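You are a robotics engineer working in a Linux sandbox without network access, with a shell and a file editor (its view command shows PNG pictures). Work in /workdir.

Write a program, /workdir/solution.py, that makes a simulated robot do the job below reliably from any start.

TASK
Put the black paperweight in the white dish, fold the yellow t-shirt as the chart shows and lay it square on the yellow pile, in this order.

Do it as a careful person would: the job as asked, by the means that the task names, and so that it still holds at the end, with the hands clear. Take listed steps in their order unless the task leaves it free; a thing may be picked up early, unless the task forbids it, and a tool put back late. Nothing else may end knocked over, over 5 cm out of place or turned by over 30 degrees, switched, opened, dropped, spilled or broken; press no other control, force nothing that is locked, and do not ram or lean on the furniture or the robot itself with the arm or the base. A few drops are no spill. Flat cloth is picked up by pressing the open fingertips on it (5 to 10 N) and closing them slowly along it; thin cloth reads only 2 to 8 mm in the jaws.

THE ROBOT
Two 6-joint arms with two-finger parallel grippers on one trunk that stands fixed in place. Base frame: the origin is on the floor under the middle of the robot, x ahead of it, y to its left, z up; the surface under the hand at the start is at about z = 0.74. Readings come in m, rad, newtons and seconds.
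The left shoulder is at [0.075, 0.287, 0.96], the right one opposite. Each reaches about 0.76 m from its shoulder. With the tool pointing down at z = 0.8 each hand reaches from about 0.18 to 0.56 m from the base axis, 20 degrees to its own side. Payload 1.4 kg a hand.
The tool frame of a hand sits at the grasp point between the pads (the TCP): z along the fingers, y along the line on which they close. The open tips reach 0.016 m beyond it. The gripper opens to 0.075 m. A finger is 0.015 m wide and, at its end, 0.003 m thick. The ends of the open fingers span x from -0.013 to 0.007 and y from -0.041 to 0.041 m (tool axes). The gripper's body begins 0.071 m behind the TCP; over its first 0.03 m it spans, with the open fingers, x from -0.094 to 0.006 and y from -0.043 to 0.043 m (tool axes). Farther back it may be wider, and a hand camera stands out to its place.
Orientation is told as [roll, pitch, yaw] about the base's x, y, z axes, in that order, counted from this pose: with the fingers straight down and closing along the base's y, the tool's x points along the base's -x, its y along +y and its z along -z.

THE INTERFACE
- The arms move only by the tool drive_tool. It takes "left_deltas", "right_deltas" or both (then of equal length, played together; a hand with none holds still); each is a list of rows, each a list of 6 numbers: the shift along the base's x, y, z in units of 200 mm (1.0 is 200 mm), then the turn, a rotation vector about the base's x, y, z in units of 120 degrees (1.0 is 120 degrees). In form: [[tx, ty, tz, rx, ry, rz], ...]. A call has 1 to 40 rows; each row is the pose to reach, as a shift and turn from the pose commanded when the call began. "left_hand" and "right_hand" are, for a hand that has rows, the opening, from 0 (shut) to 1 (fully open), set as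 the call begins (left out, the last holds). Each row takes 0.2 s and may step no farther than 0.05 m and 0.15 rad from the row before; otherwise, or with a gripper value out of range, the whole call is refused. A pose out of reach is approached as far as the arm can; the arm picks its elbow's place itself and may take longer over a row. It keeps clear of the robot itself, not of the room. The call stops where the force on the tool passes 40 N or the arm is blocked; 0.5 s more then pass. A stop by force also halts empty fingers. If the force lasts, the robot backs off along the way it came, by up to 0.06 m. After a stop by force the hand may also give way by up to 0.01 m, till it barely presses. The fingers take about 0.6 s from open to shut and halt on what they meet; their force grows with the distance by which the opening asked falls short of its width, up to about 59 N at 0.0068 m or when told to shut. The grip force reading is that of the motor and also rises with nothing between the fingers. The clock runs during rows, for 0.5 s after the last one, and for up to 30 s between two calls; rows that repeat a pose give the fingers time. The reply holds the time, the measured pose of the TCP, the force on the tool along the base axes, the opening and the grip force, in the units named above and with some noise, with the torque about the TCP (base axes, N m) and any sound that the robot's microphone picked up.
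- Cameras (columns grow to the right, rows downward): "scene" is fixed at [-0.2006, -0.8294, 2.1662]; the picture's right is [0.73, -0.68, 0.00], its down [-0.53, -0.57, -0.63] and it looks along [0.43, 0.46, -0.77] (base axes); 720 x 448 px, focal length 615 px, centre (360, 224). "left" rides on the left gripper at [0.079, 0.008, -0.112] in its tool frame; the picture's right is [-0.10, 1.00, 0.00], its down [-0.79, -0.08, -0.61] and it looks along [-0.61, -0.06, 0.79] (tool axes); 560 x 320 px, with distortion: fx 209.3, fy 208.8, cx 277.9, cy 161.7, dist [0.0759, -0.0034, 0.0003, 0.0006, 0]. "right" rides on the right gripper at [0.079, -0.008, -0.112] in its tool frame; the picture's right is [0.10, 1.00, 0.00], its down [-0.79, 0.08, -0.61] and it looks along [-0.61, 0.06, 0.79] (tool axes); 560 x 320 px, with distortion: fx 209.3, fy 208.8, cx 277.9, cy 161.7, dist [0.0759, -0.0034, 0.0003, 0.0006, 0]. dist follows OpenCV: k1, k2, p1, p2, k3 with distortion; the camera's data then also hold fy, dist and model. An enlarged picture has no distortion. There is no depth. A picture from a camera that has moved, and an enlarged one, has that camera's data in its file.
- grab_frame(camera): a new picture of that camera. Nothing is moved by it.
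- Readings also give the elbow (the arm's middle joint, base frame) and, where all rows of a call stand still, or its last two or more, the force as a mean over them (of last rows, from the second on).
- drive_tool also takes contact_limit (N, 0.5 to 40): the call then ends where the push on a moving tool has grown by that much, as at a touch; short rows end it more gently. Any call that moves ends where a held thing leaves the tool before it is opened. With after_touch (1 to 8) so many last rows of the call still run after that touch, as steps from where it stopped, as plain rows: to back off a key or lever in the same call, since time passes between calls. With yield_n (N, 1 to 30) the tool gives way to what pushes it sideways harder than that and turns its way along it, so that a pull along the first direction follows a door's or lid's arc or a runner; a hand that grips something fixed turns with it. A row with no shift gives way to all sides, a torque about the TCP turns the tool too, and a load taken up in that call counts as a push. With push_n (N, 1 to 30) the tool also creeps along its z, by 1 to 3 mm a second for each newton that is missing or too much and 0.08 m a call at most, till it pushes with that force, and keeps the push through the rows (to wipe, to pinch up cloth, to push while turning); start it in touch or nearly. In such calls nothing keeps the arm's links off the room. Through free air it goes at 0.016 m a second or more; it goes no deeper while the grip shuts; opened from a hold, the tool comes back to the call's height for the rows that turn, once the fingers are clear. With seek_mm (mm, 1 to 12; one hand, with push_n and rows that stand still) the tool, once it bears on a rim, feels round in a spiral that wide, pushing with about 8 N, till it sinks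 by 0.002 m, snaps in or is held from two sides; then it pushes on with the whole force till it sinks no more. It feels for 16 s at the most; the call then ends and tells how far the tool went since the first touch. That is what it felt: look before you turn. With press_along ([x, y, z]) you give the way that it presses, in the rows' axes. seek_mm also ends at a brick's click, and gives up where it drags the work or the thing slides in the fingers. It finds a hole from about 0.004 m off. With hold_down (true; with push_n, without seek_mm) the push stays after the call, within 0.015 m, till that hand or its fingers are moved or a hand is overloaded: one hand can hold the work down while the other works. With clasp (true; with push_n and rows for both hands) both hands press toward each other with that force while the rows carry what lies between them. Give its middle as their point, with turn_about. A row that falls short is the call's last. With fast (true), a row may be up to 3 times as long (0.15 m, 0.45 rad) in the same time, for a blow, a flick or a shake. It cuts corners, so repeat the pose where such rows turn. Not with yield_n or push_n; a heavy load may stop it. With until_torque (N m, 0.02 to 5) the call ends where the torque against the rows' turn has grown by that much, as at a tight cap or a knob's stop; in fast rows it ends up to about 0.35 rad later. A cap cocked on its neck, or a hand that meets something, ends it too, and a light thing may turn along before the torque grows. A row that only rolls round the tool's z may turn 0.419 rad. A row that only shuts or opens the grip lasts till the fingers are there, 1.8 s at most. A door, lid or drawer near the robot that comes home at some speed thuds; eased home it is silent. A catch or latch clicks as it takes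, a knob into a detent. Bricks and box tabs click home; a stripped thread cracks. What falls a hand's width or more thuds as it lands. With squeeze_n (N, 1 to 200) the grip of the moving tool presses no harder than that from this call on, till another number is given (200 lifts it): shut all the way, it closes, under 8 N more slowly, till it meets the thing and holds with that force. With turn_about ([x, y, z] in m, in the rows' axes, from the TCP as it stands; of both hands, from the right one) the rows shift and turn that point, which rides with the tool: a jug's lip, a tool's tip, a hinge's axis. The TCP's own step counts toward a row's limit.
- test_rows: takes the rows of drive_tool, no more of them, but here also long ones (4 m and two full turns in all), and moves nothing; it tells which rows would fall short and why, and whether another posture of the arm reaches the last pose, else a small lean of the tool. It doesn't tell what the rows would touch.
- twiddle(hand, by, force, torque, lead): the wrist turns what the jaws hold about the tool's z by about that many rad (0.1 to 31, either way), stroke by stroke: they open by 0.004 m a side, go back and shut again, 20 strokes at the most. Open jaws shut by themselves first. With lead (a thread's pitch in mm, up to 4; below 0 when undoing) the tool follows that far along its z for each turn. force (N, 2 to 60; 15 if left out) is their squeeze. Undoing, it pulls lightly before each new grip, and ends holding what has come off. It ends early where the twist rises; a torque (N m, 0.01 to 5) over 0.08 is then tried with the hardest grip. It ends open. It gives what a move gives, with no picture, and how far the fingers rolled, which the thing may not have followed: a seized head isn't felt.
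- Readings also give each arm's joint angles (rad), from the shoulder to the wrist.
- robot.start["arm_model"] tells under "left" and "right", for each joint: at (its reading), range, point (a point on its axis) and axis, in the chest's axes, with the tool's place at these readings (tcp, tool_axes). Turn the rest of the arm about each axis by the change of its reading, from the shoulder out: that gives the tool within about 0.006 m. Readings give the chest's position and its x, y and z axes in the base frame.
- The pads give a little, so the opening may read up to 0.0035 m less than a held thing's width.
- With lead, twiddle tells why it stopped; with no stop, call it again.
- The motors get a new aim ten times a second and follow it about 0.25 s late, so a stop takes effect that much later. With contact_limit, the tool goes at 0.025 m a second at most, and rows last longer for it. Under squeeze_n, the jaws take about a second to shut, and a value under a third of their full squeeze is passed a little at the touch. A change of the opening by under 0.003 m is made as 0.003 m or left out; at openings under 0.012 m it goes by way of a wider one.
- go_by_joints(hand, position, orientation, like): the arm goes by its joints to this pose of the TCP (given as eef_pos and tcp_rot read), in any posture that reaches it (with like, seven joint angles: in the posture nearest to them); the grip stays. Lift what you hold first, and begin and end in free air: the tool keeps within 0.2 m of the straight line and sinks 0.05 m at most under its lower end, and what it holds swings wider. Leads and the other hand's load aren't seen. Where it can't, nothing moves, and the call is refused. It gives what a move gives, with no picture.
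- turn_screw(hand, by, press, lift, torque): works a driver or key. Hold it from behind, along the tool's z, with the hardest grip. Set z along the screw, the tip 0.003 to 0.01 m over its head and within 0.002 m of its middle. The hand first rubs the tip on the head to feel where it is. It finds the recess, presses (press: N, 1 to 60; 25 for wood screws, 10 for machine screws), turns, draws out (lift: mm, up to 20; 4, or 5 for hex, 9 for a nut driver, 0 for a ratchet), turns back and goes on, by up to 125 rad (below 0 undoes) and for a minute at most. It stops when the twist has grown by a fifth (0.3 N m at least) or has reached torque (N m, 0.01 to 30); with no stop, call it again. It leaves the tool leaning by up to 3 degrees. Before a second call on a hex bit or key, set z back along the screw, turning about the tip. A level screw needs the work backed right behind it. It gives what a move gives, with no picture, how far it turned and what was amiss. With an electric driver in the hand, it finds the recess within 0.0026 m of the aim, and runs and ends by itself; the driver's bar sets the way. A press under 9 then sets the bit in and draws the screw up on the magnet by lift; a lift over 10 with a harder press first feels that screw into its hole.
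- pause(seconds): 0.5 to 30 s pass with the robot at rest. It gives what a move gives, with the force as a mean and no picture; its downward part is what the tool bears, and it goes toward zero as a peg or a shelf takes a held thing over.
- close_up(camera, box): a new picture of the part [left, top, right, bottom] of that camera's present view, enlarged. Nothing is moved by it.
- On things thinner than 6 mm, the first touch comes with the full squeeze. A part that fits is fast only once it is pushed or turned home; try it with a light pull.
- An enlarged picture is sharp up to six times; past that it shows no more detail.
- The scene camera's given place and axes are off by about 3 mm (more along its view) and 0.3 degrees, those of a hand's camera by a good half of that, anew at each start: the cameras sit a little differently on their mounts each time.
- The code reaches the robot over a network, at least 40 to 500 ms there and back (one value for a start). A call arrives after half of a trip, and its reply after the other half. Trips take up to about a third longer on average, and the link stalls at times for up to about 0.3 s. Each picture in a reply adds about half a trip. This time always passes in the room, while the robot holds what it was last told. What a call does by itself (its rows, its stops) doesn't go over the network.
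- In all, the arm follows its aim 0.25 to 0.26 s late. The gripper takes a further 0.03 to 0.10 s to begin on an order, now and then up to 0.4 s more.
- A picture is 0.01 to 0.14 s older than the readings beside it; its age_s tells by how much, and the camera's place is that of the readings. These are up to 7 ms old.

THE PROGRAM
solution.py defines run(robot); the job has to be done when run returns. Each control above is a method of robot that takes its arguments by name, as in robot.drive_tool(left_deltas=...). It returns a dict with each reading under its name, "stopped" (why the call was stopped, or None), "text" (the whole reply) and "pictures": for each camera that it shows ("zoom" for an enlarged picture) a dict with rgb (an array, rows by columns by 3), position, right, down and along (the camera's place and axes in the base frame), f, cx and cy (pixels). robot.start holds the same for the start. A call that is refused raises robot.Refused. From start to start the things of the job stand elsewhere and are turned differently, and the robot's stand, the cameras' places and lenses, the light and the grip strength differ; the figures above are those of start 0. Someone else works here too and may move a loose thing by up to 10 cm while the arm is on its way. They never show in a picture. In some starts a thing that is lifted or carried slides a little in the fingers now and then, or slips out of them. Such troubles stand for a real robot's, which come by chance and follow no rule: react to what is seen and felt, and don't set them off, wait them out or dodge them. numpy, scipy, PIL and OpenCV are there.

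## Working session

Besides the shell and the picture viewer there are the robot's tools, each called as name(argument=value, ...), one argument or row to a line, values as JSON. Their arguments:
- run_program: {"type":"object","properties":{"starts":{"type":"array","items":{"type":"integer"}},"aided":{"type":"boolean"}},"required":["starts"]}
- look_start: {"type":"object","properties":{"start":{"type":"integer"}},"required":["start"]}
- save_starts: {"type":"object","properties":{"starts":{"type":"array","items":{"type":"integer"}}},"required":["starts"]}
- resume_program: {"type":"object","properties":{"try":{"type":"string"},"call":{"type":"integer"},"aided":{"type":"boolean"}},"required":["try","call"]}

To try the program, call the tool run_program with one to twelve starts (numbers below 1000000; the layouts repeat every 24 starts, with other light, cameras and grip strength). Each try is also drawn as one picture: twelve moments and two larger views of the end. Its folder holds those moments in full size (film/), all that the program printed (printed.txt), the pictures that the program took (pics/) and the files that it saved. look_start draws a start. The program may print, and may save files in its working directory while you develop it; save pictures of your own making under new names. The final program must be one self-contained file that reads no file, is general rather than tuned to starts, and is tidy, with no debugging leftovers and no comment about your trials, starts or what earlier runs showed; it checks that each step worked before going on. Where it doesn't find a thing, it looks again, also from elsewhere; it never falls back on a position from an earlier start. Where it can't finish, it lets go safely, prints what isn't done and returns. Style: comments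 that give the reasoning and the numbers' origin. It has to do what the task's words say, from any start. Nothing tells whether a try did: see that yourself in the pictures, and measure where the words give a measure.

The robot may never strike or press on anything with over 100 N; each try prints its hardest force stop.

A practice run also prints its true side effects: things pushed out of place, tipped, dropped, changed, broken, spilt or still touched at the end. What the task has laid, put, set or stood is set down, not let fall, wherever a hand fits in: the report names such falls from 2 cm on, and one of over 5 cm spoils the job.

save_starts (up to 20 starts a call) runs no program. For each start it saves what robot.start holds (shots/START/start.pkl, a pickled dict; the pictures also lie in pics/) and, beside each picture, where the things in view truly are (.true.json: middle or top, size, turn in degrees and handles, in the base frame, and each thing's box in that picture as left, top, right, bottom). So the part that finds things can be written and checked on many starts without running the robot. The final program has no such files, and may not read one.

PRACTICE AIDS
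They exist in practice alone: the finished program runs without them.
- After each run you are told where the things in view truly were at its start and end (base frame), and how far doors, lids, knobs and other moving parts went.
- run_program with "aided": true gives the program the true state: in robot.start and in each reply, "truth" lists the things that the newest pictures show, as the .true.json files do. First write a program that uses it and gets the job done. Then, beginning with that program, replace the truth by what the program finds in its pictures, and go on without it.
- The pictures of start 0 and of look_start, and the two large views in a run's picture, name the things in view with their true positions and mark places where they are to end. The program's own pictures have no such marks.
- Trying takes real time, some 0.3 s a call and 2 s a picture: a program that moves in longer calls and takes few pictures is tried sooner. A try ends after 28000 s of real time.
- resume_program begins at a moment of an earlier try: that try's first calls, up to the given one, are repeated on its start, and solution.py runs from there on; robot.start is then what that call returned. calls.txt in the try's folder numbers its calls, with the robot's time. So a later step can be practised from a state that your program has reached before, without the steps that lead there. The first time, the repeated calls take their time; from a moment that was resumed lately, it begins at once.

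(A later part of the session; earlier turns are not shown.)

View /tmp/sheet.png

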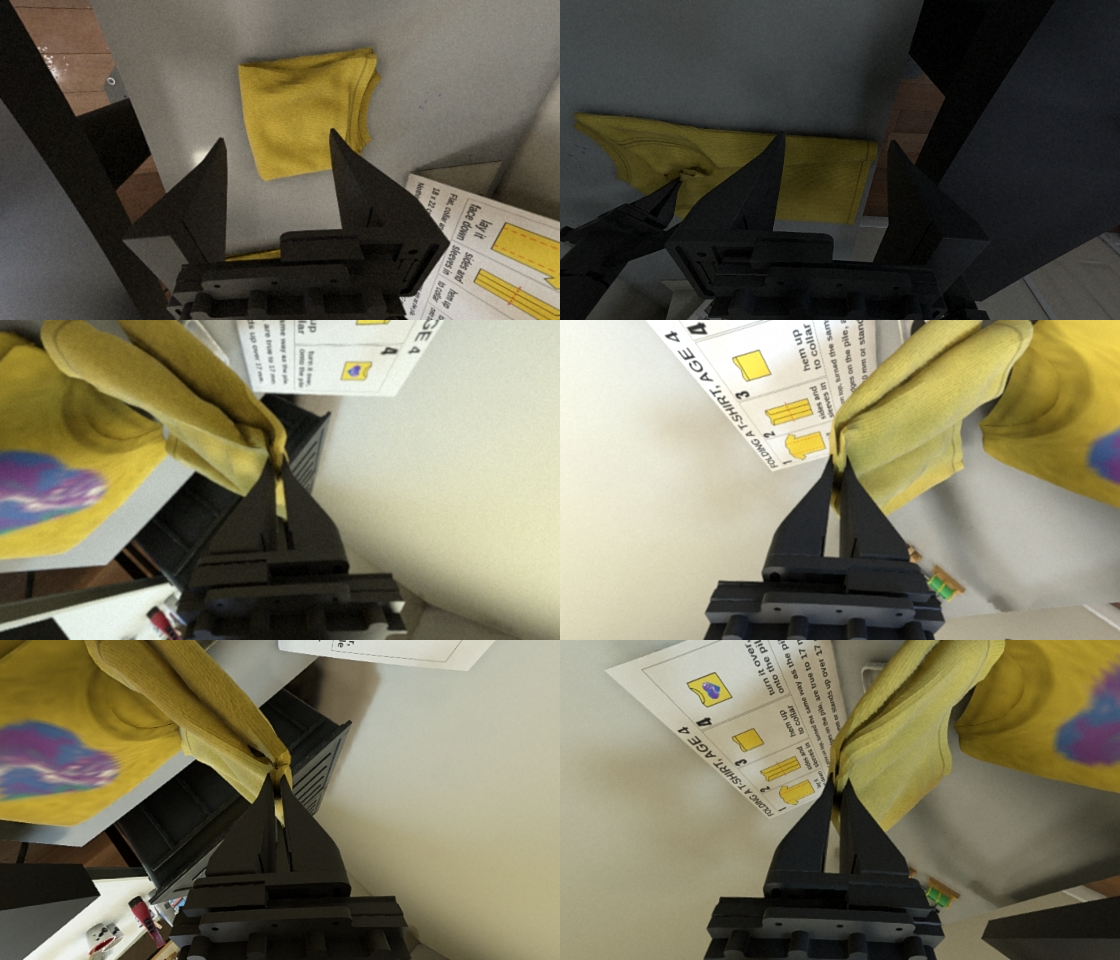

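```bash
cd /workdir; wc -l dev/*.py; cat dev/core.py
```

```text
    23 dev/an12.py
    17 dev/an9.py
    14 dev/build.py
    58 dev/camfit.py
    43 dev/camfit2.py
    45 dev/camfit3.py
    46 dev/camfit4.py
    11 dev/cols.py
   525 dev/core.py
    88 dev/dbg.py
    24 dev/e1.py
    12 dev/e10.py
     6 dev/e11.py
    20 dev/e12.py
     4 dev/e13.py
    11 dev/e14.py
    10 dev/e15.py
    12 dev/e16.py
     9 dev/e17.py
     8 dev/e18.py
     8 dev/e19.py
    32 dev/e2.py
    12 dev/e20.py
    38 dev/e21.py
     4 dev/e22.py
     6 dev/e23.py
    15 dev/e24.py
     7 dev/e25.py
     5 dev/e26.py
     7 dev/e27.py
     7 dev/e28.py
    22 dev/e29.py
    15 dev/e3.py
    32 dev/e4.py
    27 dev/e5.py
    19 dev/e6.py
    61 dev/e7.py
    28 dev/e8.py
    30 dev/e9.py
     8 dev/find.py
    23 dev/fitcal.py
    36 dev/fitcal2.py
    19 dev/fitcal3.py
    27 dev/gfit.py
    36 dev/gfit2.py
    19 dev/grid.py
   169 dev/job1.py
   219 dev/job2.py
    79 dev/job3.py
   118 dev/job4.py
    31 dev/kin.py
    87 dev/late.py
    70 dev/lib0.py
   122 dev/lib1.py
    41 dev/off.py
    27 dev/rect.py
   119 dev/see.py
    12 dev/sh.py
    18 dev/sheet.py
    30 dev/side2.py
    65 dev/side3.py
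    59 dev/side4.py
    55 dev/side5.py
    86 dev/steps.py
    18 dev/t1.py
    28 dev/tmpl.py
     1 dev/var.py
     8 dev/zs.py
  2991 total
import re
from collections import namedtuple
from contextlib import suppress
from itertools import chain

import cv2
import numpy as np
from scipy.optimize import least_squares
from scipy.spatial import cKDTree
from scipy.spatial.transform import Rotation

LEFT, RIGHT = "left", "right"
SIDE = {LEFT: 1, RIGHT: -1}
TABLE = 0.74
# Empty fingertips travel this high: 0.035 m over the paperweight on the pile.
CLEAR_HEIGHT = 0.84
FULL_OPENING = 0.075
UP = np.array([0.0, 0.0, 1.0])
# Tool axes with the fingers straight down and closing along the base's y.
FINGERS_DOWN = np.diag([-1.0, 1.0, -1.0])
# The middle of the fingers' ends, in the tool frame (from the robot's description).
TIP = np.array([-0.003, 0.0, 0.016])
# From there to the hand's camera, and the middle of what it sees past the fingers.
CAMERA = np.array([0.082, 0.0, -0.128])
CLEAR_VIEW = np.array([-0.28, 0.0, 0.96])

# The joints act as springs (N m/rad) behind dry friction, which leaves each so many
# rad short of its aim. Both follow from comparing the commands with the readings.
STIFFNESS = np.array([80.0, 80.0, 80.0, 13.0, 10.0, 10.0])
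FRICTION = np.array([0.003, 0.020, 0.012, 0.010, 0.011, 0.011])

# A goal for a hand: where the fingertips truly are, the tool's axes, and how hard (N)
# the tips press down.
Pose = namedtuple("Pose", "tip axes press", defaults=[0.0])
FELL_SHORT = "the robot kept clear of itself and fell short"


class Trouble(Exception):
    """A step did not work and cannot be put right."""


class OutOfReach(Trouble):
    """No posture of the arm gives the pose."""


def vec(*values):
    return np.array(values, float)


def unit(v):
    return v / np.linalg.norm(v)


def rotation(rotvec):
    return cv2.Rodrigues(np.asarray(rotvec, float))[0]


def turn_between(a, b):
    """The rotation vector that takes the axes a to the axes b."""
    return Rotation.from_matrix(b @ a.T).as_rotvec()


def heading(degrees):
    return vec(np.cos(np.radians(degrees)), np.sin(np.radians(degrees)), 0)


def bearing(v):
    return np.degrees(np.arctan2(v[1], v[0]))


def tool_axes(yaw, tilt=0.0, roll=0.0):
    """Fingers down, their tips swung toward the heading yaw by tilt and to its left by
    roll (degrees). With no roll the jaws close on a level line across that heading."""
    turn = Rotation.from_euler("ZXY", [yaw, roll, -tilt], degrees=True)
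    return turn.as_matrix() @ FINGERS_DOWN


def lean(toward, tilt):
    """The turn that swings the fingertips toward this heading by tilt (degrees)."""
    return rotation(heading(toward - 90) * np.radians(tilt))


def touching(pose):
    """The pose with the lowest corner of the fingers' ends where their middle was."""
    return Pose(pose.tip + pose.axes[:, 0] * 0.008 * np.clip(pose.axes[2, 0] / 0.15, -1, 1), pose.axes)


def raised(pose, height):
    return Pose(pose.tip + height * UP, pose.axes)


class Frame:
    """A place on the table: u runs along the heading yaw, v to its left."""

    def __init__(self, x, y, yaw):
        self.origin, self.yaw = vec(x, y, TABLE), yaw
        self.u, self.v = heading(yaw), heading(yaw + 90)

    def __call__(self, u, v, height=0.0):
        return self.origin + u * self.u + v * self.v + height * UP

    def local(self, points):
        return (np.asarray(points) - self.origin) @ np.c_[self.u, self.v]


class Arm:
    """The kinematics of one arm, as read and as it truly is."""

    # The true arm differs from the read one by an offset of each joint (6 values), by
    # a shift of the fingertips in mid reach (3) and one of the camera on its mount (3).
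    # These are their usual sizes, from the robot's description.
    USUAL_ERROR = np.r_[np.radians([0.8, 0.8, 0.8, 2.5, 2.5, 2.0]), 0.005, 0.005, 0.0015, [0.002] * 3]

    def __init__(self, name, model, chest):
        self.name = name
        self.joints = [i for i, (low, high) in enumerate(model["range"]) if high > low]
        self.zero, self.limits, self.points, self.axes = (
            np.array(model[key])[self.joints] for key in ("at", "range", "point", "axis"))
        self.points = self.points + chest
        self.axes /= np.linalg.norm(self.axes, axis=1, keepdims=True)
        self.tcp = np.array(model["tcp"]) + chest
        self.tool = Rotation.from_matrix(np.array(model["tool_axes"]).T).as_matrix()
        self.base = self.points[0] * [1, 1, 0]
        self.error = np.zeros(12)
        self.mid_jacobian = np.zeros((3, 6))
        ahead = -20 * SIDE[name]
        self.mid, _ = self.solve(Pose(self.base + 0.45 * heading(ahead) + TABLE * UP, tool_axes(ahead)), self.zero)
        self.mid_jacobian = self.read_pose(self.mid)[2][:3]

    def read_pose(self, q):
        """The TCP, the tool's axes and the fingertips' Jacobian that the readings q imply."""
        turn, shift, points, axes = np.eye(3), np.zeros(3), [], []
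        for point, axis, angle in zip(self.points, self.axes, q - self.zero):
            points.append(turn @ point + shift)
            axes.append(turn @ axis)
            turn = turn @ rotation(axis * angle)
            shift = points[-1] - turn @ point
        tcp, tool, axes = turn @ self.tcp + shift, turn @ self.tool, np.array(axes)
        return tcp, tool, np.r_[np.cross(axes, tcp + tool @ TIP - np.array(points)).T, axes.T]

    def true_pose(self, q, error=None):
        """The true fingertips, tool axes and Jacobian at the readings q."""
        error = self.error if error is None else error
        tcp, tool, jacobian = self.read_pose(q + error[:6])
        return tcp + tool @ TIP + error[6:9] - self.mid_jacobian @ error[:6], tool, jacobian

    def solve(self, pose, q, margin=0.0, error=None):
        """The readings that bring the hand truly to the pose, and by how much they miss it."""
        low, high = self.limits[:, 0] + margin, self.limits[:, 1] - margin
        # Under 0.6 rad the elbow is nearly straight, and the arm strays from its readings.
        low[2] = 0.6 + margin
        # Out of reach, the hand rather leans than leaves its place.
        weight = np.repeat([1.0, 0.05], 3)
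        q = np.clip(q, low, high)
        for _ in range(40):
            tip, tool, jacobian = self.true_pose(q, error)
            miss = weight * np.r_[pose.tip - tip, turn_between(tool, pose.axes)]
            free = np.ones(6, bool)
            while True:
                usable = weight[:, None] * jacobian * free
                step = usable.T @ np.linalg.solve(usable @ usable.T + 1e-5 * np.eye(6), miss)
                blocked = free & (((q <= low) & (step < 0)) | ((q >= high) & (step > 0)))
                if not blocked.any():
                    break
                free &= ~blocked
            if np.abs(step).max() < 3e-4:
                break
            q = np.clip(q + step * min(1.0, 0.4 / np.abs(step).max()), low, high)
        return q, np.linalg.norm(miss)

    def reaches(self, pose):
        """Whether both the true joints and their readings keep clear of their limits."""
        return (self.solve(pose, self.mid, 0.12, np.zeros(12))[1] < 2e-4
                and self.solve(pose, self.mid, 0.03)[1] < 2e-4)

    def bearing(self, point):
        return bearing(point - self.base)


class Hands:
    """Moves both arms through true fingertip poses."""

    def __init__(self, robot):
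        self.robot, self.state = robot, dict(robot.start)
        chest = np.array(self.state["chest position"])
        self.arm = {h: Arm(h, self.state["arm_model"][h], chest) for h in SIDE}
        self.command, self.aim, self.lead, self.goal = {}, {}, {}, {}
        for hand in SIDE:
            self.start_from_reading(hand)

    def call(self, control, **arguments):
        reply = getattr(self.robot, control)(**arguments)
        self.state.update(reply)
        return reply

    def angles(self, hand):
        return np.array(self.state[hand + "_joint angles"])[self.arm[hand].joints]

    def reading(self, hand):
        turn = Rotation.from_euler("xyz", self.state[hand + "_tcp_rot"]).as_matrix()
        return np.array(self.state[hand + "_eef_pos"]), turn @ FINGERS_DOWN

    def where(self, hand):
        return Pose(*self.arm[hand].true_pose(self.angles(hand))[:2])

    def opening(self, hand):
        return self.state[hand + "_opening"]

    def start_from_reading(self, hand):
        """At the start and after a stop the robot's command is its measured pose."""
        self.command[hand] = Pose(*self.reading(hand))
        self.aim[hand], self.lead[hand] = self.angles(hand), np.zeros(6)
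        self.goal[hand] = self.where(hand)

    def take_stock(self, hand):
        """After a row that fell short the robot's command is unknown: this sets it anew."""
        self.command[hand] = Pose(*self.reading(hand))
        with suppress(self.robot.Refused):
            self.call("go_by_joints", hand=hand, position=list(self.state[hand + "_eef_pos"]),
                      orientation=list(self.state[hand + "_tcp_rot"]), like=list(self.state[hand + "_joint angles"]))

    def command_for(self, hand, pose):
        """The pose to command so that the soft joints end at the wanted one: each is
        led by its friction, and wound up by the torque that the press takes."""
        arm = self.arm[hand]
        q, _ = arm.solve(pose, self.aim[hand])
        q = q - arm.true_pose(q)[2][2] * pose.press / STIFFNESS
        # The friction changes sides within the first 0.004 rad of a move.
        self.lead[hand] = np.clip(self.lead[hand] + (q - self.aim[hand]) / 0.002, -1, 1)
        self.aim[hand] = q
        return Pose(*arm.read_pose(q + FRICTION * self.lead[hand])[:2])

    def move(self, paths, speed=0.2, opening=None, rest=0, **options):
        """Takes the hands together through their lists of poses, at no more than speed
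        (m/s), and stays for rest rows. The opening (m) is set first. Returns why the
        robot stopped short, or None."""
        paths = {h: [path] if isinstance(path, Pose) else path for h, path in paths.items()}
        commands = []
        for ends in zip(*paths.values()):
            starts = [self.goal[h] for h in paths]
            # A row lasts 0.2 s. A turn of 1 rad counts as a way of 0.25 m.
            way = max(max(np.linalg.norm(b.tip - a.tip), 0.25 * np.linalg.norm(turn_between(a.axes, b.axes)),
                          0.004 * abs(b.press - a.press)) for a, b in zip(starts, ends))
            steps = max(1, int(np.ceil(way / (0.2 * speed))))
            commands += [{h: self.command_for(h, between(a, b, (i + 1) / steps)) for h, a, b in zip(paths, starts, ends)}
                         for i in range(steps)]
            self.goal.update(zip(paths, ends))
        commands += commands[-1:] * rest
        if opening is not None:
            options.update({hand + "_hand": opening / FULL_OPENING for hand in paths})
        shortfalls = 0
        while commands:
            pending = list(commands)
            reply = self.call("drive_tool", **self.next_rows(commands), **options)
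            stopped, short = reply["stopped"], re.search(r"out of reach.*?row (\d+)", reply["text"])
            if short and not stopped:
                # Such a row ends its call, but the poses after it may be within reach.
                for hand in paths:
                    self.take_stock(hand)
                commands, shortfalls = pending[int(short[1]):], shortfalls + 1
                if shortfalls == 3 or len(commands) <= rest:
                    stopped = FELL_SHORT
            if stopped:
                for hand in paths:
                    self.start_from_reading(hand)
                return stopped
        return None

    def next_rows(self, commands):
        """Takes the rows of one call from the commands: up to 40, of 0.05 m and 0.15 rad at most."""
        origin = {hand: self.command[hand] for hand in commands[0]}
        rows = {hand + "_deltas": [] for hand in origin}
        for _ in range(40):
            if not commands:
                break
            steps = [(self.command[hand], command) for hand, command in commands[0].items()]
            parts = np.ceil(max(max(np.linalg.norm(b.tip - a.tip) / 0.049,
                                    np.linalg.norm(turn_between(a.axes, b.axes)) / 0.147, 1) for a, b in steps))
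            for (hand, start), (a, b) in zip(origin.items(), steps):
                row = self.command[hand] = between(a, b, 1 / parts)
                rows[hand + "_deltas"].append(
                    np.r_[(row.tip - start.tip) / 0.2, turn_between(start.axes, row.axes) / np.radians(120)].tolist())
            if parts == 1:
                commands.pop(0)
        return rows

    def shift(self, hands, by, **options):
        return self.move({h: Pose(self.goal[h].tip + by, self.goal[h].axes) for h in hands}, **options)

    def come_down(self, goals, height, **options):
        """Goes down to this height over the goals and returns them, shifted by what the
        joints' friction left the hands short on the way: it does the same further down."""
        stopped = self.move({h: [raised(goal, height + more) for more in (0.03, 0.01)] for h, goal in goals.items()},
                            speed=0.1, **options)
        short = {h: self.goal[h].tip - self.where(h).tip for h in goals}
        if stopped or max(map(np.linalg.norm, short.values())) > 0.02:
            return None
        goals = {h: Pose(goal.tip + short[h] * [1, 1, 0], goal.axes) for h, goal in goals.items()}
        return None if self.move({h: raised(goal, height) for h, goal in goals.items()}, speed=0.1) else goals

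    def first_reached(self, hand, poses):
        pose = next(filter(self.arm[hand].reaches, poses), None)
        if pose is None:
            raise OutOfReach(f"the {hand} hand does not reach where it has to go")
        return pose

    def level(self, hand, tip, yaw, least=0.0, most=50.0):
        """The pose at tip with level jaws and the least tilt that the arm reaches."""
        return self.first_reached(hand, (Pose(tip, tool_axes(yaw, tilt)) for tilt in np.arange(least, most + 1, 2.5)))

    def leaning(self, hand, tip, axes):
        """The pose at tip with these axes, leant away from the shoulder as far as it takes."""
        away = self.arm[hand].bearing(tip)
        return self.first_reached(hand, (Pose(tip, lean(away, tilt) @ axes) for tilt in np.arange(0, 66, 2.5)))

    def look_at(self, hand, target, distance, yaw, tilt=0.0):
        """A view of the target from this distance, past the open fingers."""
        leant = (lean(self.arm[hand].bearing(target), more) @ tool_axes(yaw, tilt) for more in np.arange(0, 66, 2.5))
        pose = self.first_reached(hand, (Pose(target - axes @ (distance * CLEAR_VIEW + CAMERA), axes) for axes in leant))
        self.travel({hand: pose}, opening=FULL_OPENING, rest=2)
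        return self.look(hand)

    def travel(self, goals, **options):
        """Takes empty hands to their goals, over all that lies on the table."""
        paths = {}
        for hand, goal in goals.items():
            start = self.goal[hand]
            paths[hand] = [raised(pose, max(0.0, CLEAR_HEIGHT - pose.tip[2])) for pose in (start, goal)] + [goal]
        if self.move(paths, speed=0.25, **options) not in (None, FELL_SHORT):
            raise Trouble("an arm was stopped on its way")

    def park(self, hand):
        self.travel({hand: self.level(hand, vec(0.3, 0.36 * SIDE[hand], 0.93), 0)})

    def look(self, hand):
        picture = self.call("grab_frame", camera=hand)["pictures"][hand]
        return View(picture, self.arm[hand], self.angles(hand), *self.reading(hand))


def between(a, b, share):
    return Pose(a.tip + share * (b.tip - a.tip), rotation(share * turn_between(a.axes, b.axes)) @ a.axes,
                a.press + share * (b.press - a.press))


# ---------------------------------------------------------------------------- seeing

# Lack of blue, as a share of the brightness: about 0.28 on the cloth and under 0.08 on
# the table, whatever the light. The cloth's edge is half way.
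YELLOW = 0.165


def sample(image, pixels):
    """The image's values at these (column, row) places; pixel centres lie at halves."""
    at = np.asarray(pixels, np.float32) - 0.5
    flat = at.ndim == 2
    values = cv2.remap(image, at[None] if flat else at, None, cv2.INTER_LINEAR, borderMode=cv2.BORDER_CONSTANT)
    return values[0] if flat else values


class View:
    """A picture of a hand camera, placed by the present calibration of its arm."""

    def __init__(self, picture, arm, angles, tcp, tool):
        self.arm, self.angles = arm, angles
        self.mount = tool.T @ (picture["position"] - tcp) - TIP
        self.mount_axes = tool.T @ np.c_[picture["right"], picture["down"], picture["along"]]
        self.lens = np.array([[picture["f"], 0, picture["cx"]],
                              [0, picture.get("fy", picture["f"]), picture["cy"]], [0, 0, 1]])
        self.distortion = np.array(picture.get("dist", np.zeros(5)), float)
        self.rgb = cv2.GaussianBlur(picture["rgb"].astype(np.float32), (0, 0), 0.7)
        red, green, blue = cv2.split(self.rgb)
        self.yellow = (np.minimum(red, 1.15 * green) - blue) / (red + green + blue + 30)
        self.yellow[green < 0.72 * red] = 0  # brown wood is no cloth
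        self.edge_rays, self.beside_rays = self.cloth_edges()

    def camera(self, error=None):
        error = self.arm.error if error is None else error
        tip, tool, _ = self.arm.true_pose(self.angles, error)
        return tip + tool @ (self.mount + error[9:]), tool @ self.mount_axes

    def rays(self, pixels):
        if not len(pixels):
            return np.zeros((0, 3))
        flat = cv2.undistortPoints(np.asarray(pixels, float).reshape(-1, 1, 2), self.lens, self.distortion)[:, 0]
        return np.c_[flat, np.ones(len(flat))]

    def on_plane(self, rays, z, error=None):
        """Where the rays meet the height z; rays near the horizon end far away."""
        place, axes = self.camera(error)
        rays = rays @ axes.T
        return place + rays * ((place[2] - z) / np.maximum(-rays[:, 2], 0.05))[:, None]

    def pixels(self, points):
        place, axes = self.camera()
        seen = (points - place) @ axes
        flat = seen[..., :2] / np.maximum(seen[..., 2:], 1e-3)
        square = (flat ** 2).sum(-1, keepdims=True)
        # The tangential terms move a point by under half a pixel; past the picture's
        # corners the radial ones would fold back.
        k1, k2 = self.distortion[:2]
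        flat = flat * np.where(square < 4, 1 + k1 * square + k2 * square ** 2, 2)
        return flat * np.diag(self.lens)[:2] + self.lens[:2, 2]

    def cloth_edges(self):
        """Rays to where yellow cloth borders on the table, and to one pixel farther out."""
        contours, _ = cv2.findContours((self.yellow > YELLOW).astype(np.uint8), cv2.RETR_LIST, cv2.CHAIN_APPROX_NONE)
        points = [contour[::2, 0] + 0.5 for contour in contours if len(contour) > 60]
        if not points:
            return np.zeros((2, 0, 3))
        points = np.vstack(points)
        smooth = cv2.GaussianBlur(self.yellow, (0, 0), 1.2)
        outward = -np.c_[sample(cv2.Sobel(smooth, -1, 1, 0), points), sample(cv2.Sobel(smooth, -1, 0, 1), points)]
        outward /= np.linalg.norm(outward, axis=1, keepdims=True) + 1e-9
        here, next_out = sample(self.yellow, points), sample(self.yellow, points + outward)
        points = points + outward * np.clip((here - YELLOW) / np.maximum(here - next_out, 1e-3), 0, 1.5)[:, None]
        # The table is about 0.8 as bright as the cloth, the fingers in front of it 0.3.
        inside, outside = (sample(self.rgb, points + side * outward)[:, 1] for side in (-3, 3))
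        good = (outside > 0.55 * inside) & (sample(self.yellow, points + 4 * outward) < 0.75 * YELLOW)
        good &= (points > 4).all(1) & (points < np.array(self.yellow.shape[::-1]) - 4).all(1)
        return self.rays(points[good]), self.rays(points[good] + outward[good])

    def outline(self, low, high):
        """The cloth's edges in the base frame, for cloth that bulges between the heights
        low and high: the camera sees the foot of a side that faces it, else the top.
        Gives the points, their outward normals and the size of a pixel across each."""
        place = self.camera()[0]
        points = self.on_plane(self.edge_rays, high)
        along = np.cross(self.edge_rays, np.c_[(self.beside_rays - self.edge_rays)[:, 1::-1] * [1, -1], 0 * points[:, 0]])
        normals = along @ self.camera()[1].T * [1, 1, 0]
        across = self.on_plane(self.beside_rays, high) - points
        pixel = (across * normals).sum(1) / (np.linalg.norm(normals, axis=1) + 1e-12)
        normals = normals * (np.sign(pixel) / (np.linalg.norm(normals, axis=1) + 1e-12))[:, None]
        heights = np.where(((place - points) * normals).sum(1) > 0, low, high)
        return self.on_plane(self.edge_rays, heights), normals, np.abs(pixel) + 1e-9


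class Shape:
    """A symmetric outline, as close points with their outward normals."""

    def __init__(self, left_half):
        self.corners = np.array(left_half + [(u, -v) for u, v in left_half[::-1]], float)
        points, normals = [], []
        for a, b in zip(self.corners, np.roll(self.corners, -1, axis=0)):
            count = max(1, int(np.linalg.norm(b - a) / 0.002))
            points += [a + (b - a) * (i + 0.5) / count for i in range(count)]
            normals += [unit(vec(a[1] - b[1], b[0] - a[0]))] * count
        self.points, self.normals = np.array(points), np.array(normals)
        # Edges that face another way count as farther off: 0.03 m for a radian.
        self.tree = cKDTree(np.c_[self.points, 0.03 * self.normals])

    def match(self, frame, points, normals, gate):
        """Which edge points lie within gate of this outline, and the nearest place on it."""
        local, facing = frame.local(points), frame.local(frame.origin + normals)
        nearest = self.tree.query(np.c_[local, 0.03 * facing])[1]
        good = np.linalg.norm(local - self.points[nearest], axis=1) < gate
        return good & ((facing * self.normals[nearest]).sum(1) > 0.8), nearest


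# Half of the flat shirt's outline (u from the hem, v from the middle), as the cameras
# measure it: hem corner, armpit, cuff, shoulder, collar.
HALF_SHIRT = [(0, 0.1668), (0.262, 0.1672), (0.249, 0.205), (0.341, 0.262), (0.392, 0.180), (0.420, 0.108),
              (0.432, 0.078), (0.446, 0.055), (0.439, 0.036), (0.434, 0.015)]
FLAT_SHIRT = Shape(HALF_SHIRT)
SHIRT_HEIGHTS = TABLE + 0.001, TABLE + 0.004


def calibrate(views, shirt, gates):
    """Fits the flat shirt's place and the errors of the arms to the views together.
    Returns the shirt's frame and the number of edge points that agree with it."""
    arms = list({view.arm.name: view.arm for view in views}.values())
    usual = np.tile(Arm.USUAL_ERROR, len(arms))
    for gate in gates:
        matches = []
        for view in views:
            points, normals, pixel = view.outline(*SHIRT_HEIGHTS)
            good, nearest = FLAT_SHIRT.match(shirt, points, normals, gate + 2 * pixel)
            # Neighbouring points err alike, so each counts as much less sure than a pixel.
            doubt = 4 * np.hypot(pixel[good], 0.001)
            matches.append((view, view.edge_rays[good], points[good, 2], nearest[good], doubt))

        def misfit(x):
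            frame, errors = Frame(*x[:3]), dict(zip(arms, x[3:].reshape(-1, 12)))
            parts = []
            for view, rays, heights, nearest, doubt in matches:
                off = frame.local(view.on_plane(rays, heights, errors[view.arm])) - FLAT_SHIRT.points[nearest]
                off = (off * FLAT_SHIRT.normals[nearest]).sum(1)
                parts.append(off / doubt / (1 + (3 * off / gate) ** 2) ** 0.25)
            return np.concatenate(parts + [x[3:] / usual])

        x = np.concatenate([shirt.origin[:2], [shirt.yaw]] + [arm.error for arm in arms])
        x = least_squares(misfit, x, x_scale=np.r_[0.01, 0.01, 1.0, usual], max_nfev=3).x
        shirt = Frame(*x[:3])
        for arm, error in zip(arms, x[3:].reshape(-1, 12)):
            arm.error = error
    return shirt, [len(match[1]) for match in matches]


def refit(shape, frame, views, near, gates=(0.03, 0.015, 0.006, 0.004), heights=SHIRT_HEIGHTS):
    """Moves the frame until the part of the shape for which near(u, v) holds lies on the
    edges seen. Returns the new frame and the share of that part that was found."""
    points, normals, pixel = map(np.concatenate, zip(*(view.outline(*heights) for view in views)))
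    wanted = near(*shape.points.T)
    pivot = shape.points[wanted].mean(0)
    start = frame

    def placed(x):
        turned = Frame(0, 0, start.yaw + x[2])
        return Frame(*(start(*pivot) - turned(*pivot))[:2] + x[:2], turned.yaw)

    x = np.zeros(3)
    for gate in gates:
        good, nearest = shape.match(placed(x), points, normals, gate + pixel)
        good &= wanted[nearest]

        def misfit(x):
            off = ((placed(x).local(points[good]) - shape.points[nearest[good]]) * shape.normals[nearest[good]]).sum(1)
            # A part is seldom more than 0.02 m and 10 degrees from where it was.
            return np.r_[off / (4 * np.hypot(pixel[good], 0.001)) / (1 + (3 * off / gate) ** 2) ** 0.25,
                         x / [0.02, 0.02, 10]]

        x = least_squares(misfit, x, x_scale=[0.01, 0.01, 5], max_nfev=5).x
    if not good.any():
        return frame, 0.0
    found = cKDTree(placed(x).local(points[good])).query(shape.points[wanted])[0] < 0.006
    return placed(x), found.mean()
```

```bash
cd /workdir; cat dev/see.py dev/job1.py
```

```text
def rough_place(shape, view, heights, yaws, middle, reach):
    """Where, within reach of middle, the shape best covers the cloth's edges in this view."""
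    points, normals, _ = view.outline(*heights)
    near = np.linalg.norm(points - view.camera()[0], axis=1) < 0.65
    points, normals = points[near], normals[near]
    best, cell = (-1, None), 0.01
    bins = [np.arange(m - reach, m + reach, cell) for m in middle[:2]]
    # Each edge point votes for the places of the shape that would explain it.
    for yaw in yaws:
        axes = np.array([heading(yaw)[:2], heading(yaw + 90)[:2]])
        seen, known = np.nonzero(normals[:, :2] @ (shape.normals[::5] @ axes).T > 0.96)
        votes, xs, ys = np.histogram2d(*(points[seen, :2] - shape.points[::5][known] @ axes).T, bins=bins)
        votes = cv2.GaussianBlur(votes, (0, 0), 1.5)
        i, j = np.unravel_index(votes.argmax(), votes.shape)
        if votes[i, j] > best[0]:
            best = votes[i, j], Frame(xs[i] + cell / 2, ys[j] + cell / 2, yaw)
    return best[1]


def everywhere(u, v):
    return np.isfinite(u)


class Edges:
    """The cloth's edges in some views, to be measured along straight stretches."""

    def __init__(self, views, heights):
        self.points, self.normals, _ = map(np.concatenate, zip(*(view.outline(*heights) for view in views)))

    def beyond(self, frame, u, v, facing, length=0.04, gate=0.04):
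        """How far beyond (u, v) the edge lies that faces this way (degrees from u), or nan."""
        out, along = heading(facing)[:2], heading(facing + 90)[:2]
        local = frame.local(self.points) - (u, v)
        near = (np.abs(local @ along) < length / 2) & (np.abs(local @ out) < gate)
        near &= frame.local(frame.origin + self.normals) @ out > 0.7
        return np.median(local[near] @ out) if near.sum() > 2 else np.nan


# A shirt of the pile, from its middle, as the cameras measure it; the collar points along u.
PILE = Shape([(-0.112, 0.02), (-0.109, 0.06), (-0.103, 0.08), (-0.08, 0.086), (0, 0.089), (0.075, 0.09),
              (0.088, 0.086), (0.096, 0.07), (0.108, 0.052), (0.102, 0.033), (0.098, 0.012)])
PILE_TOP = TABLE + 0.042
PILE_HEIGHTS = TABLE + 0.01, TABLE + 0.032
DISH_SIZE = 0.1, 0.09
DISH_FLOOR, DISH_RIM = TABLE + 0.004, TABLE + 0.016
WEIGHT_WIDTH, WEIGHT_HEIGHT = 0.046, 0.024


def find_pile(view, middle, reach):
    pile = rough_place(PILE, view, PILE_HEIGHTS, range(-30, 31, 5), middle, reach)
    pile, share = refit(PILE, pile, [view], everywhere, (0.02, 0.01, 0.006), PILE_HEIGHTS)
    dbg('pile',pile.origin[:2],round(pile.yaw,1),round(share,2))  #D
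    return pile if share > 0.5 else None


def plan_view(view, middle, reach, z, cell):
    """The picture as seen from straight above at the height z, with rows along x and
    columns along y, and the place of each of its cells."""
    steps = np.arange(-reach, reach, cell)
    places = np.dstack(np.meshgrid(middle[0] + steps, middle[1] + steps, [z], indexing="ij"))
    return sample(view.rgb, view.pixels(places)), places


def find_dish(view, middle, reach, partly_hidden=False):
    """The middle of the dish's floor, found by the rim: a bright line on four sides."""
    cell = 0.002
    image, places = plan_view(view, middle, reach + 0.07, DISH_RIM, cell)
    white = np.log(image.min(2) + 5)
    # What is left when all that is narrower than 0.018 m is taken away, is no rim.
    lines = np.minimum(cv2.morphologyEx(white, cv2.MORPH_TOPHAT, np.ones((9, 9))), 0.15)
    x, y = np.meshgrid(*[cell * np.arange(-40, 41)] * 2, indexing="ij")
    coloured = cv2.blur(np.float32(image.min(2) < 0.65 * image.max(2)), (51, 51))
    within = (np.linalg.norm(places[..., :2] - middle[:2], axis=2) < reach) & (coloured < 0.12)
    best = (0, None)
    for yaw in np.radians(np.arange(0, 180, 6)):
        local, sides = (x * np.cos(yaw) + y * np.sin(yaw), y * np.cos(yaw) - x * np.sin(yaw)), []
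        for axis, sign in ((0, 1), (0, -1), (1, 1), (1, -1)):
            beyond = sign * local[axis] - DISH_SIZE[axis] / 2
            stretch = np.abs(local[1 - axis]) < DISH_SIZE[1 - axis] / 2 - 0.008
            rim, outside = (stretch * np.exp(-((beyond - at) / wide) ** 2)
                            for at, wide in ((-0.002, 0.002), (0.008, 0.004)))
            sides.append(cv2.filter2D(lines, -1, rim / rim.sum() - outside / outside.sum()))
        # The weaker sides count most: other things give one or two good lines, too.
        weights = [0, 0.45, 0.25, 0.1] if partly_hidden else [0.35, 0.35, 0.2, 0.1]
        score = np.tensordot(weights, np.sort(sides, axis=0), 1) * within
        at = np.unravel_index(score.argmax(), score.shape)
        if score[at] > best[0]:
            best = score[at], vec(*places[at][:2], DISH_FLOOR)
    dbg('dish',best[1],round(best[0],3))  #D
    # The dish scores about 0.1, half hidden 0.06; the chart's lines of text up to 0.04.
    return best[1] if best[0] > 0.047 else None


def find_weight(view, middle, reach, floor):
    """The middle of the paperweight's foot, if it stands at the height floor."""
    cell = 0.002
    image, places = plan_view(view, middle, reach + 0.05, floor + WEIGHT_HEIGHT / 2, cell)
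    bright = image.max(2)
    bright[bright == 0] = np.median(bright)  # outside the picture
    bright = bright / (cv2.morphologyEx(bright, cv2.MORPH_CLOSE, np.ones((41, 41))) + 1e-3)
    # It is about a quarter as bright as all that it can stand on. The lower shares part
    # it from a shadow.
    darks = [cv2.morphologyEx(np.uint8(bright <= share), cv2.MORPH_CLOSE, np.ones((3, 3))) for share in (0.42, 0.34, 0.27)]
    best = (0.012, None)
    for contour in chain(*(cv2.findContours(dark, cv2.RETR_EXTERNAL, cv2.CHAIN_APPROX_SIMPLE)[0] for dark in darks)):
        hull = cv2.convexHull(contour)
        (column, row), sides, _ = cv2.minAreaRect(hull)
        centre = places[0, 0] + cell * vec(row, column, 0)
        # Seen aslant it is longer by its height, and its nearer top looks larger.
        sight = centre - view.camera()[0]
        long = WEIGHT_WIDTH + WEIGHT_HEIGHT * np.linalg.norm(sight[:2] / sight[2])
        misfit = np.abs(cell * np.sort(sides) - (WEIGHT_WIDTH, long)) @ (1, 0.5)
        whole = hull.min() > 0 and hull.max() < len(bright) - 1
        if misfit < best[0] and whole and cv2.contourArea(contour) > 0.7 * cv2.contourArea(hull):
            best = misfit, vec(*(centre - 0.003 * unit(sight))[:2], floor)
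    dbg('weight',best[1],round(best[0],4))  #D
    return best[1]


# ---------------------------------------------------------------------------- first look

def survey(hands):
    """Finds the flat shirt, and learns from it where hands and cameras truly are."""
    for y in (0.24, 0.14, 0.32):
        hands.travel({LEFT: hands.level(LEFT, vec(0.38, y, 0.94), -75),
                      RIGHT: hands.level(RIGHT, vec(0.36, y - 0.38, 0.94), 80)}, opening=FULL_OPENING, rest=2)
        views = [hands.look(hand) for hand in SIDE]
        shirt = rough_place(FLAT_SHIRT, views[0], SHIRT_HEIGHTS, range(-20, 21, 4), (0.3, 0.1), 0.3)
        shirt, counts = calibrate(views, shirt, (0.06, 0.04, 0.02, 0.01))
        if min(counts) > 60:
            # Other heights, headings and tilts tell the joints' errors apart.
            for u, v, height, turn, tilt in (0.27, 0.19, 0.13, -40, 0), (0.12, 0.15, 0.16, 30, -5), (0.09, 0.16, 0.09, -40, -10):
                goals = {}
                for hand, side in SIDE.items():
                    tip = np.maximum(shirt(u, side * v, height), (0.27, -1, 0))
                    goals[hand] = hands.level(hand, tip, hands.arm[hand].bearing(tip) + side * turn, tilt)
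                hands.travel(goals, rest=2)
                views += [hands.look(hand) for hand in SIDE]
                shirt, counts = calibrate(views, shirt, (0.025, 0.01, 0.005))
            hands.surveyed(shirt,counts)  #D
            if min(counts) > 60:
                return shirt
        for arm in hands.arm.values():
            arm.error = np.zeros(12)
    raise Trouble("the shirt was not found lying flat")


# ---------------------------------------------------------------------------- the paperweight

# Places on the robot's right, and headings, from which to search that side of the table.
SEARCH = ((0.44, -0.3), 90), ((0.5, -0.38), 90), ((0.5, -0.2), 90), ((0.4, -0.3), 0), ((0.58, -0.28), 0)
RIGHT_SIDE = vec(0.48, -0.27)


def right_side(hands):
    """Returns search(find), which yields what find makes of one view after another of the
    table's right side. Each picture is taken when it is first needed."""
    views = []

    def search(find):
        for i, (place, yaw) in enumerate(SEARCH):
            if i == len(views):
                views.append(hands.look_at(RIGHT, vec(*place, DISH_RIM), 0.42, yaw))
            found = find(views[i])
            if found is not None:
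                yield found

    return search


def first(findings, what):
    for found in findings:
        if found is not None:
            return found
    raise Trouble(f"the {what} was not found")


def piles(search):
    return search(lambda view: find_pile(view, vec(0.38, -0.28), 0.2))


def confirm_dish(hands, near):
    """The dish and the view that shows it from close by, if it is near there."""
    for _ in range(2):
        view = hands.look_at(RIGHT, near, 0.25, hands.arm[RIGHT].bearing(near))
        near, before = find_dish(view, near, 0.13), near
        if near is None:
            return None
        if np.linalg.norm(near - before) < 0.03:
            return near, view
    return None


def spot_weight(view, middle, reach, pile):
    """The paperweight on the pile, or else at the table's height."""
    weight = find_weight(view, middle, reach, PILE_TOP)
    if weight is not None and (np.abs(pile.local(weight)) < (0.11, 0.09)).all():
        return weight
    return find_weight(view, middle, reach, DISH_FLOOR)


def around_weight(foot, axes):
    """The pose with the pads around the paperweight and the tips 0.007 m over its foot."""
    return Pose(foot + 0.008 * axes[:, 2] * [1, 1, 0] + 0.007 * UP, axes)


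def take_weight(hands, weight, pile, tilt):
    """Looks at the paperweight from close by till it stays put, and grips it."""
    arm = hands.arm[RIGHT]
    for _ in range(3):
        view = hands.look_at(RIGHT, weight, 0.2, arm.bearing(weight), tilt)
        weight, before = spot_weight(view, weight, 0.12, pile), weight
        if weight is None:
            return False
        if np.linalg.norm(weight - before) < 0.02:
            break
    grip = around_weight(weight, hands.level(RIGHT, weight, arm.bearing(weight), tilt).axes)
    grips = hands.come_down({RIGHT: grip}, 0.025)
    if grips and not hands.move(grips, speed=0.06):
        hands.move(grips, opening=0, squeeze_n=30, rest=2, tag='grip')  #T
        if holds_weight(hands):
            return True
    hands.move({RIGHT: hands.goal[RIGHT]}, opening=FULL_OPENING)
    return False


def holds_weight(hands):
    return abs(hands.opening(RIGHT) - WEIGHT_WIDTH) < 0.008


def carry_weight(hands, dish, tilt):
    """Carries the paperweight low to the dish and sets it down."""
    arm = hands.arm[RIGHT]
    # Its foot passes 0.015 m over the pile, so that it has not far to fall if it slips.
    height = PILE_TOP + 0.015 - DISH_FLOOR
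    lift = max(0.015, DISH_FLOOR + height + 0.007 - hands.goal[RIGHT].tip[2])
    if hands.shift([RIGHT], lift * UP, speed=0.06):
        return
    for _ in range(3):
        put = around_weight(dish, tool_axes(arm.bearing(dish), tilt))
        if hands.move({RIGHT: raised(put, height)}, speed=0.12, rest=1, tag='carry') or not holds_weight(hands):  #T
            return
        # The dish may have been moved. The load hides part of it, so trust only a clear shift.
        seen = find_dish(hands.look(RIGHT), dish, 0.13, partly_hidden=True)
        if seen is None or np.linalg.norm(seen - dish) < 0.025:
            break
        dish = seen
    goals = hands.come_down({RIGHT: put}, 0.018)
    if goals:
        hands.move({RIGHT: goals[RIGHT]._replace(press=2)}, speed=0.04, rest=1, tag='put')  #T


def let_go_of_weight(hands):
    if holds_weight(hands):
        # Wider open, the fingers would push the dish.
        hands.move({RIGHT: hands.goal[RIGHT]}, opening=WEIGHT_WIDTH + 0.01)
    hands.shift([RIGHT], 0.05 * UP, speed=0.1)


def put_weight_in_dish(hands):
    known = []
    for _ in range(6):
        search = right_side(hands)
        dishes = chain(known, search(lambda view: find_dish(view, RIGHT_SIDE, 0.3)))
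        dish, view = first((confirm_dish(hands, near) for near in dishes), "dish")
        known = [dish]
        weight = find_weight(view, dish, 0.06, DISH_FLOOR)
        # Farther from the middle it would be on the rim.
        if weight is not None and np.linalg.norm(weight - dish) < 0.016:
            return
        pile = first(piles(search), "pile")
        if weight is None:
            view = hands.look_at(RIGHT, pile(0, 0, PILE_TOP - TABLE), 0.28, hands.arm[RIGHT].bearing(pile.origin))
            weight = spot_weight(view, pile.origin, 0.13, pile)
        if weight is None:
            weight = first(search(lambda view: spot_weight(view, RIGHT_SIDE, 0.3, pile)), "paperweight")
        # Gripped with the tilt that the dish's distance calls for, it arrives level.
        over_dish = hands.level(RIGHT, dish + 0.06 * UP + 0.005 * heading(hands.arm[RIGHT].bearing(dish)),
                                hands.arm[RIGHT].bearing(dish), 5)
        tilt = np.degrees(np.arccos(-over_dish.axes[2, 2]))
        hands.things()  #D
        if take_weight(hands, weight, pile, tilt):
            carry_weight(hands, dish, tilt)
        let_go_of_weight(hands)
        hands.things()  #D
    raise Trouble("the paperweight is not in the dish")
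```

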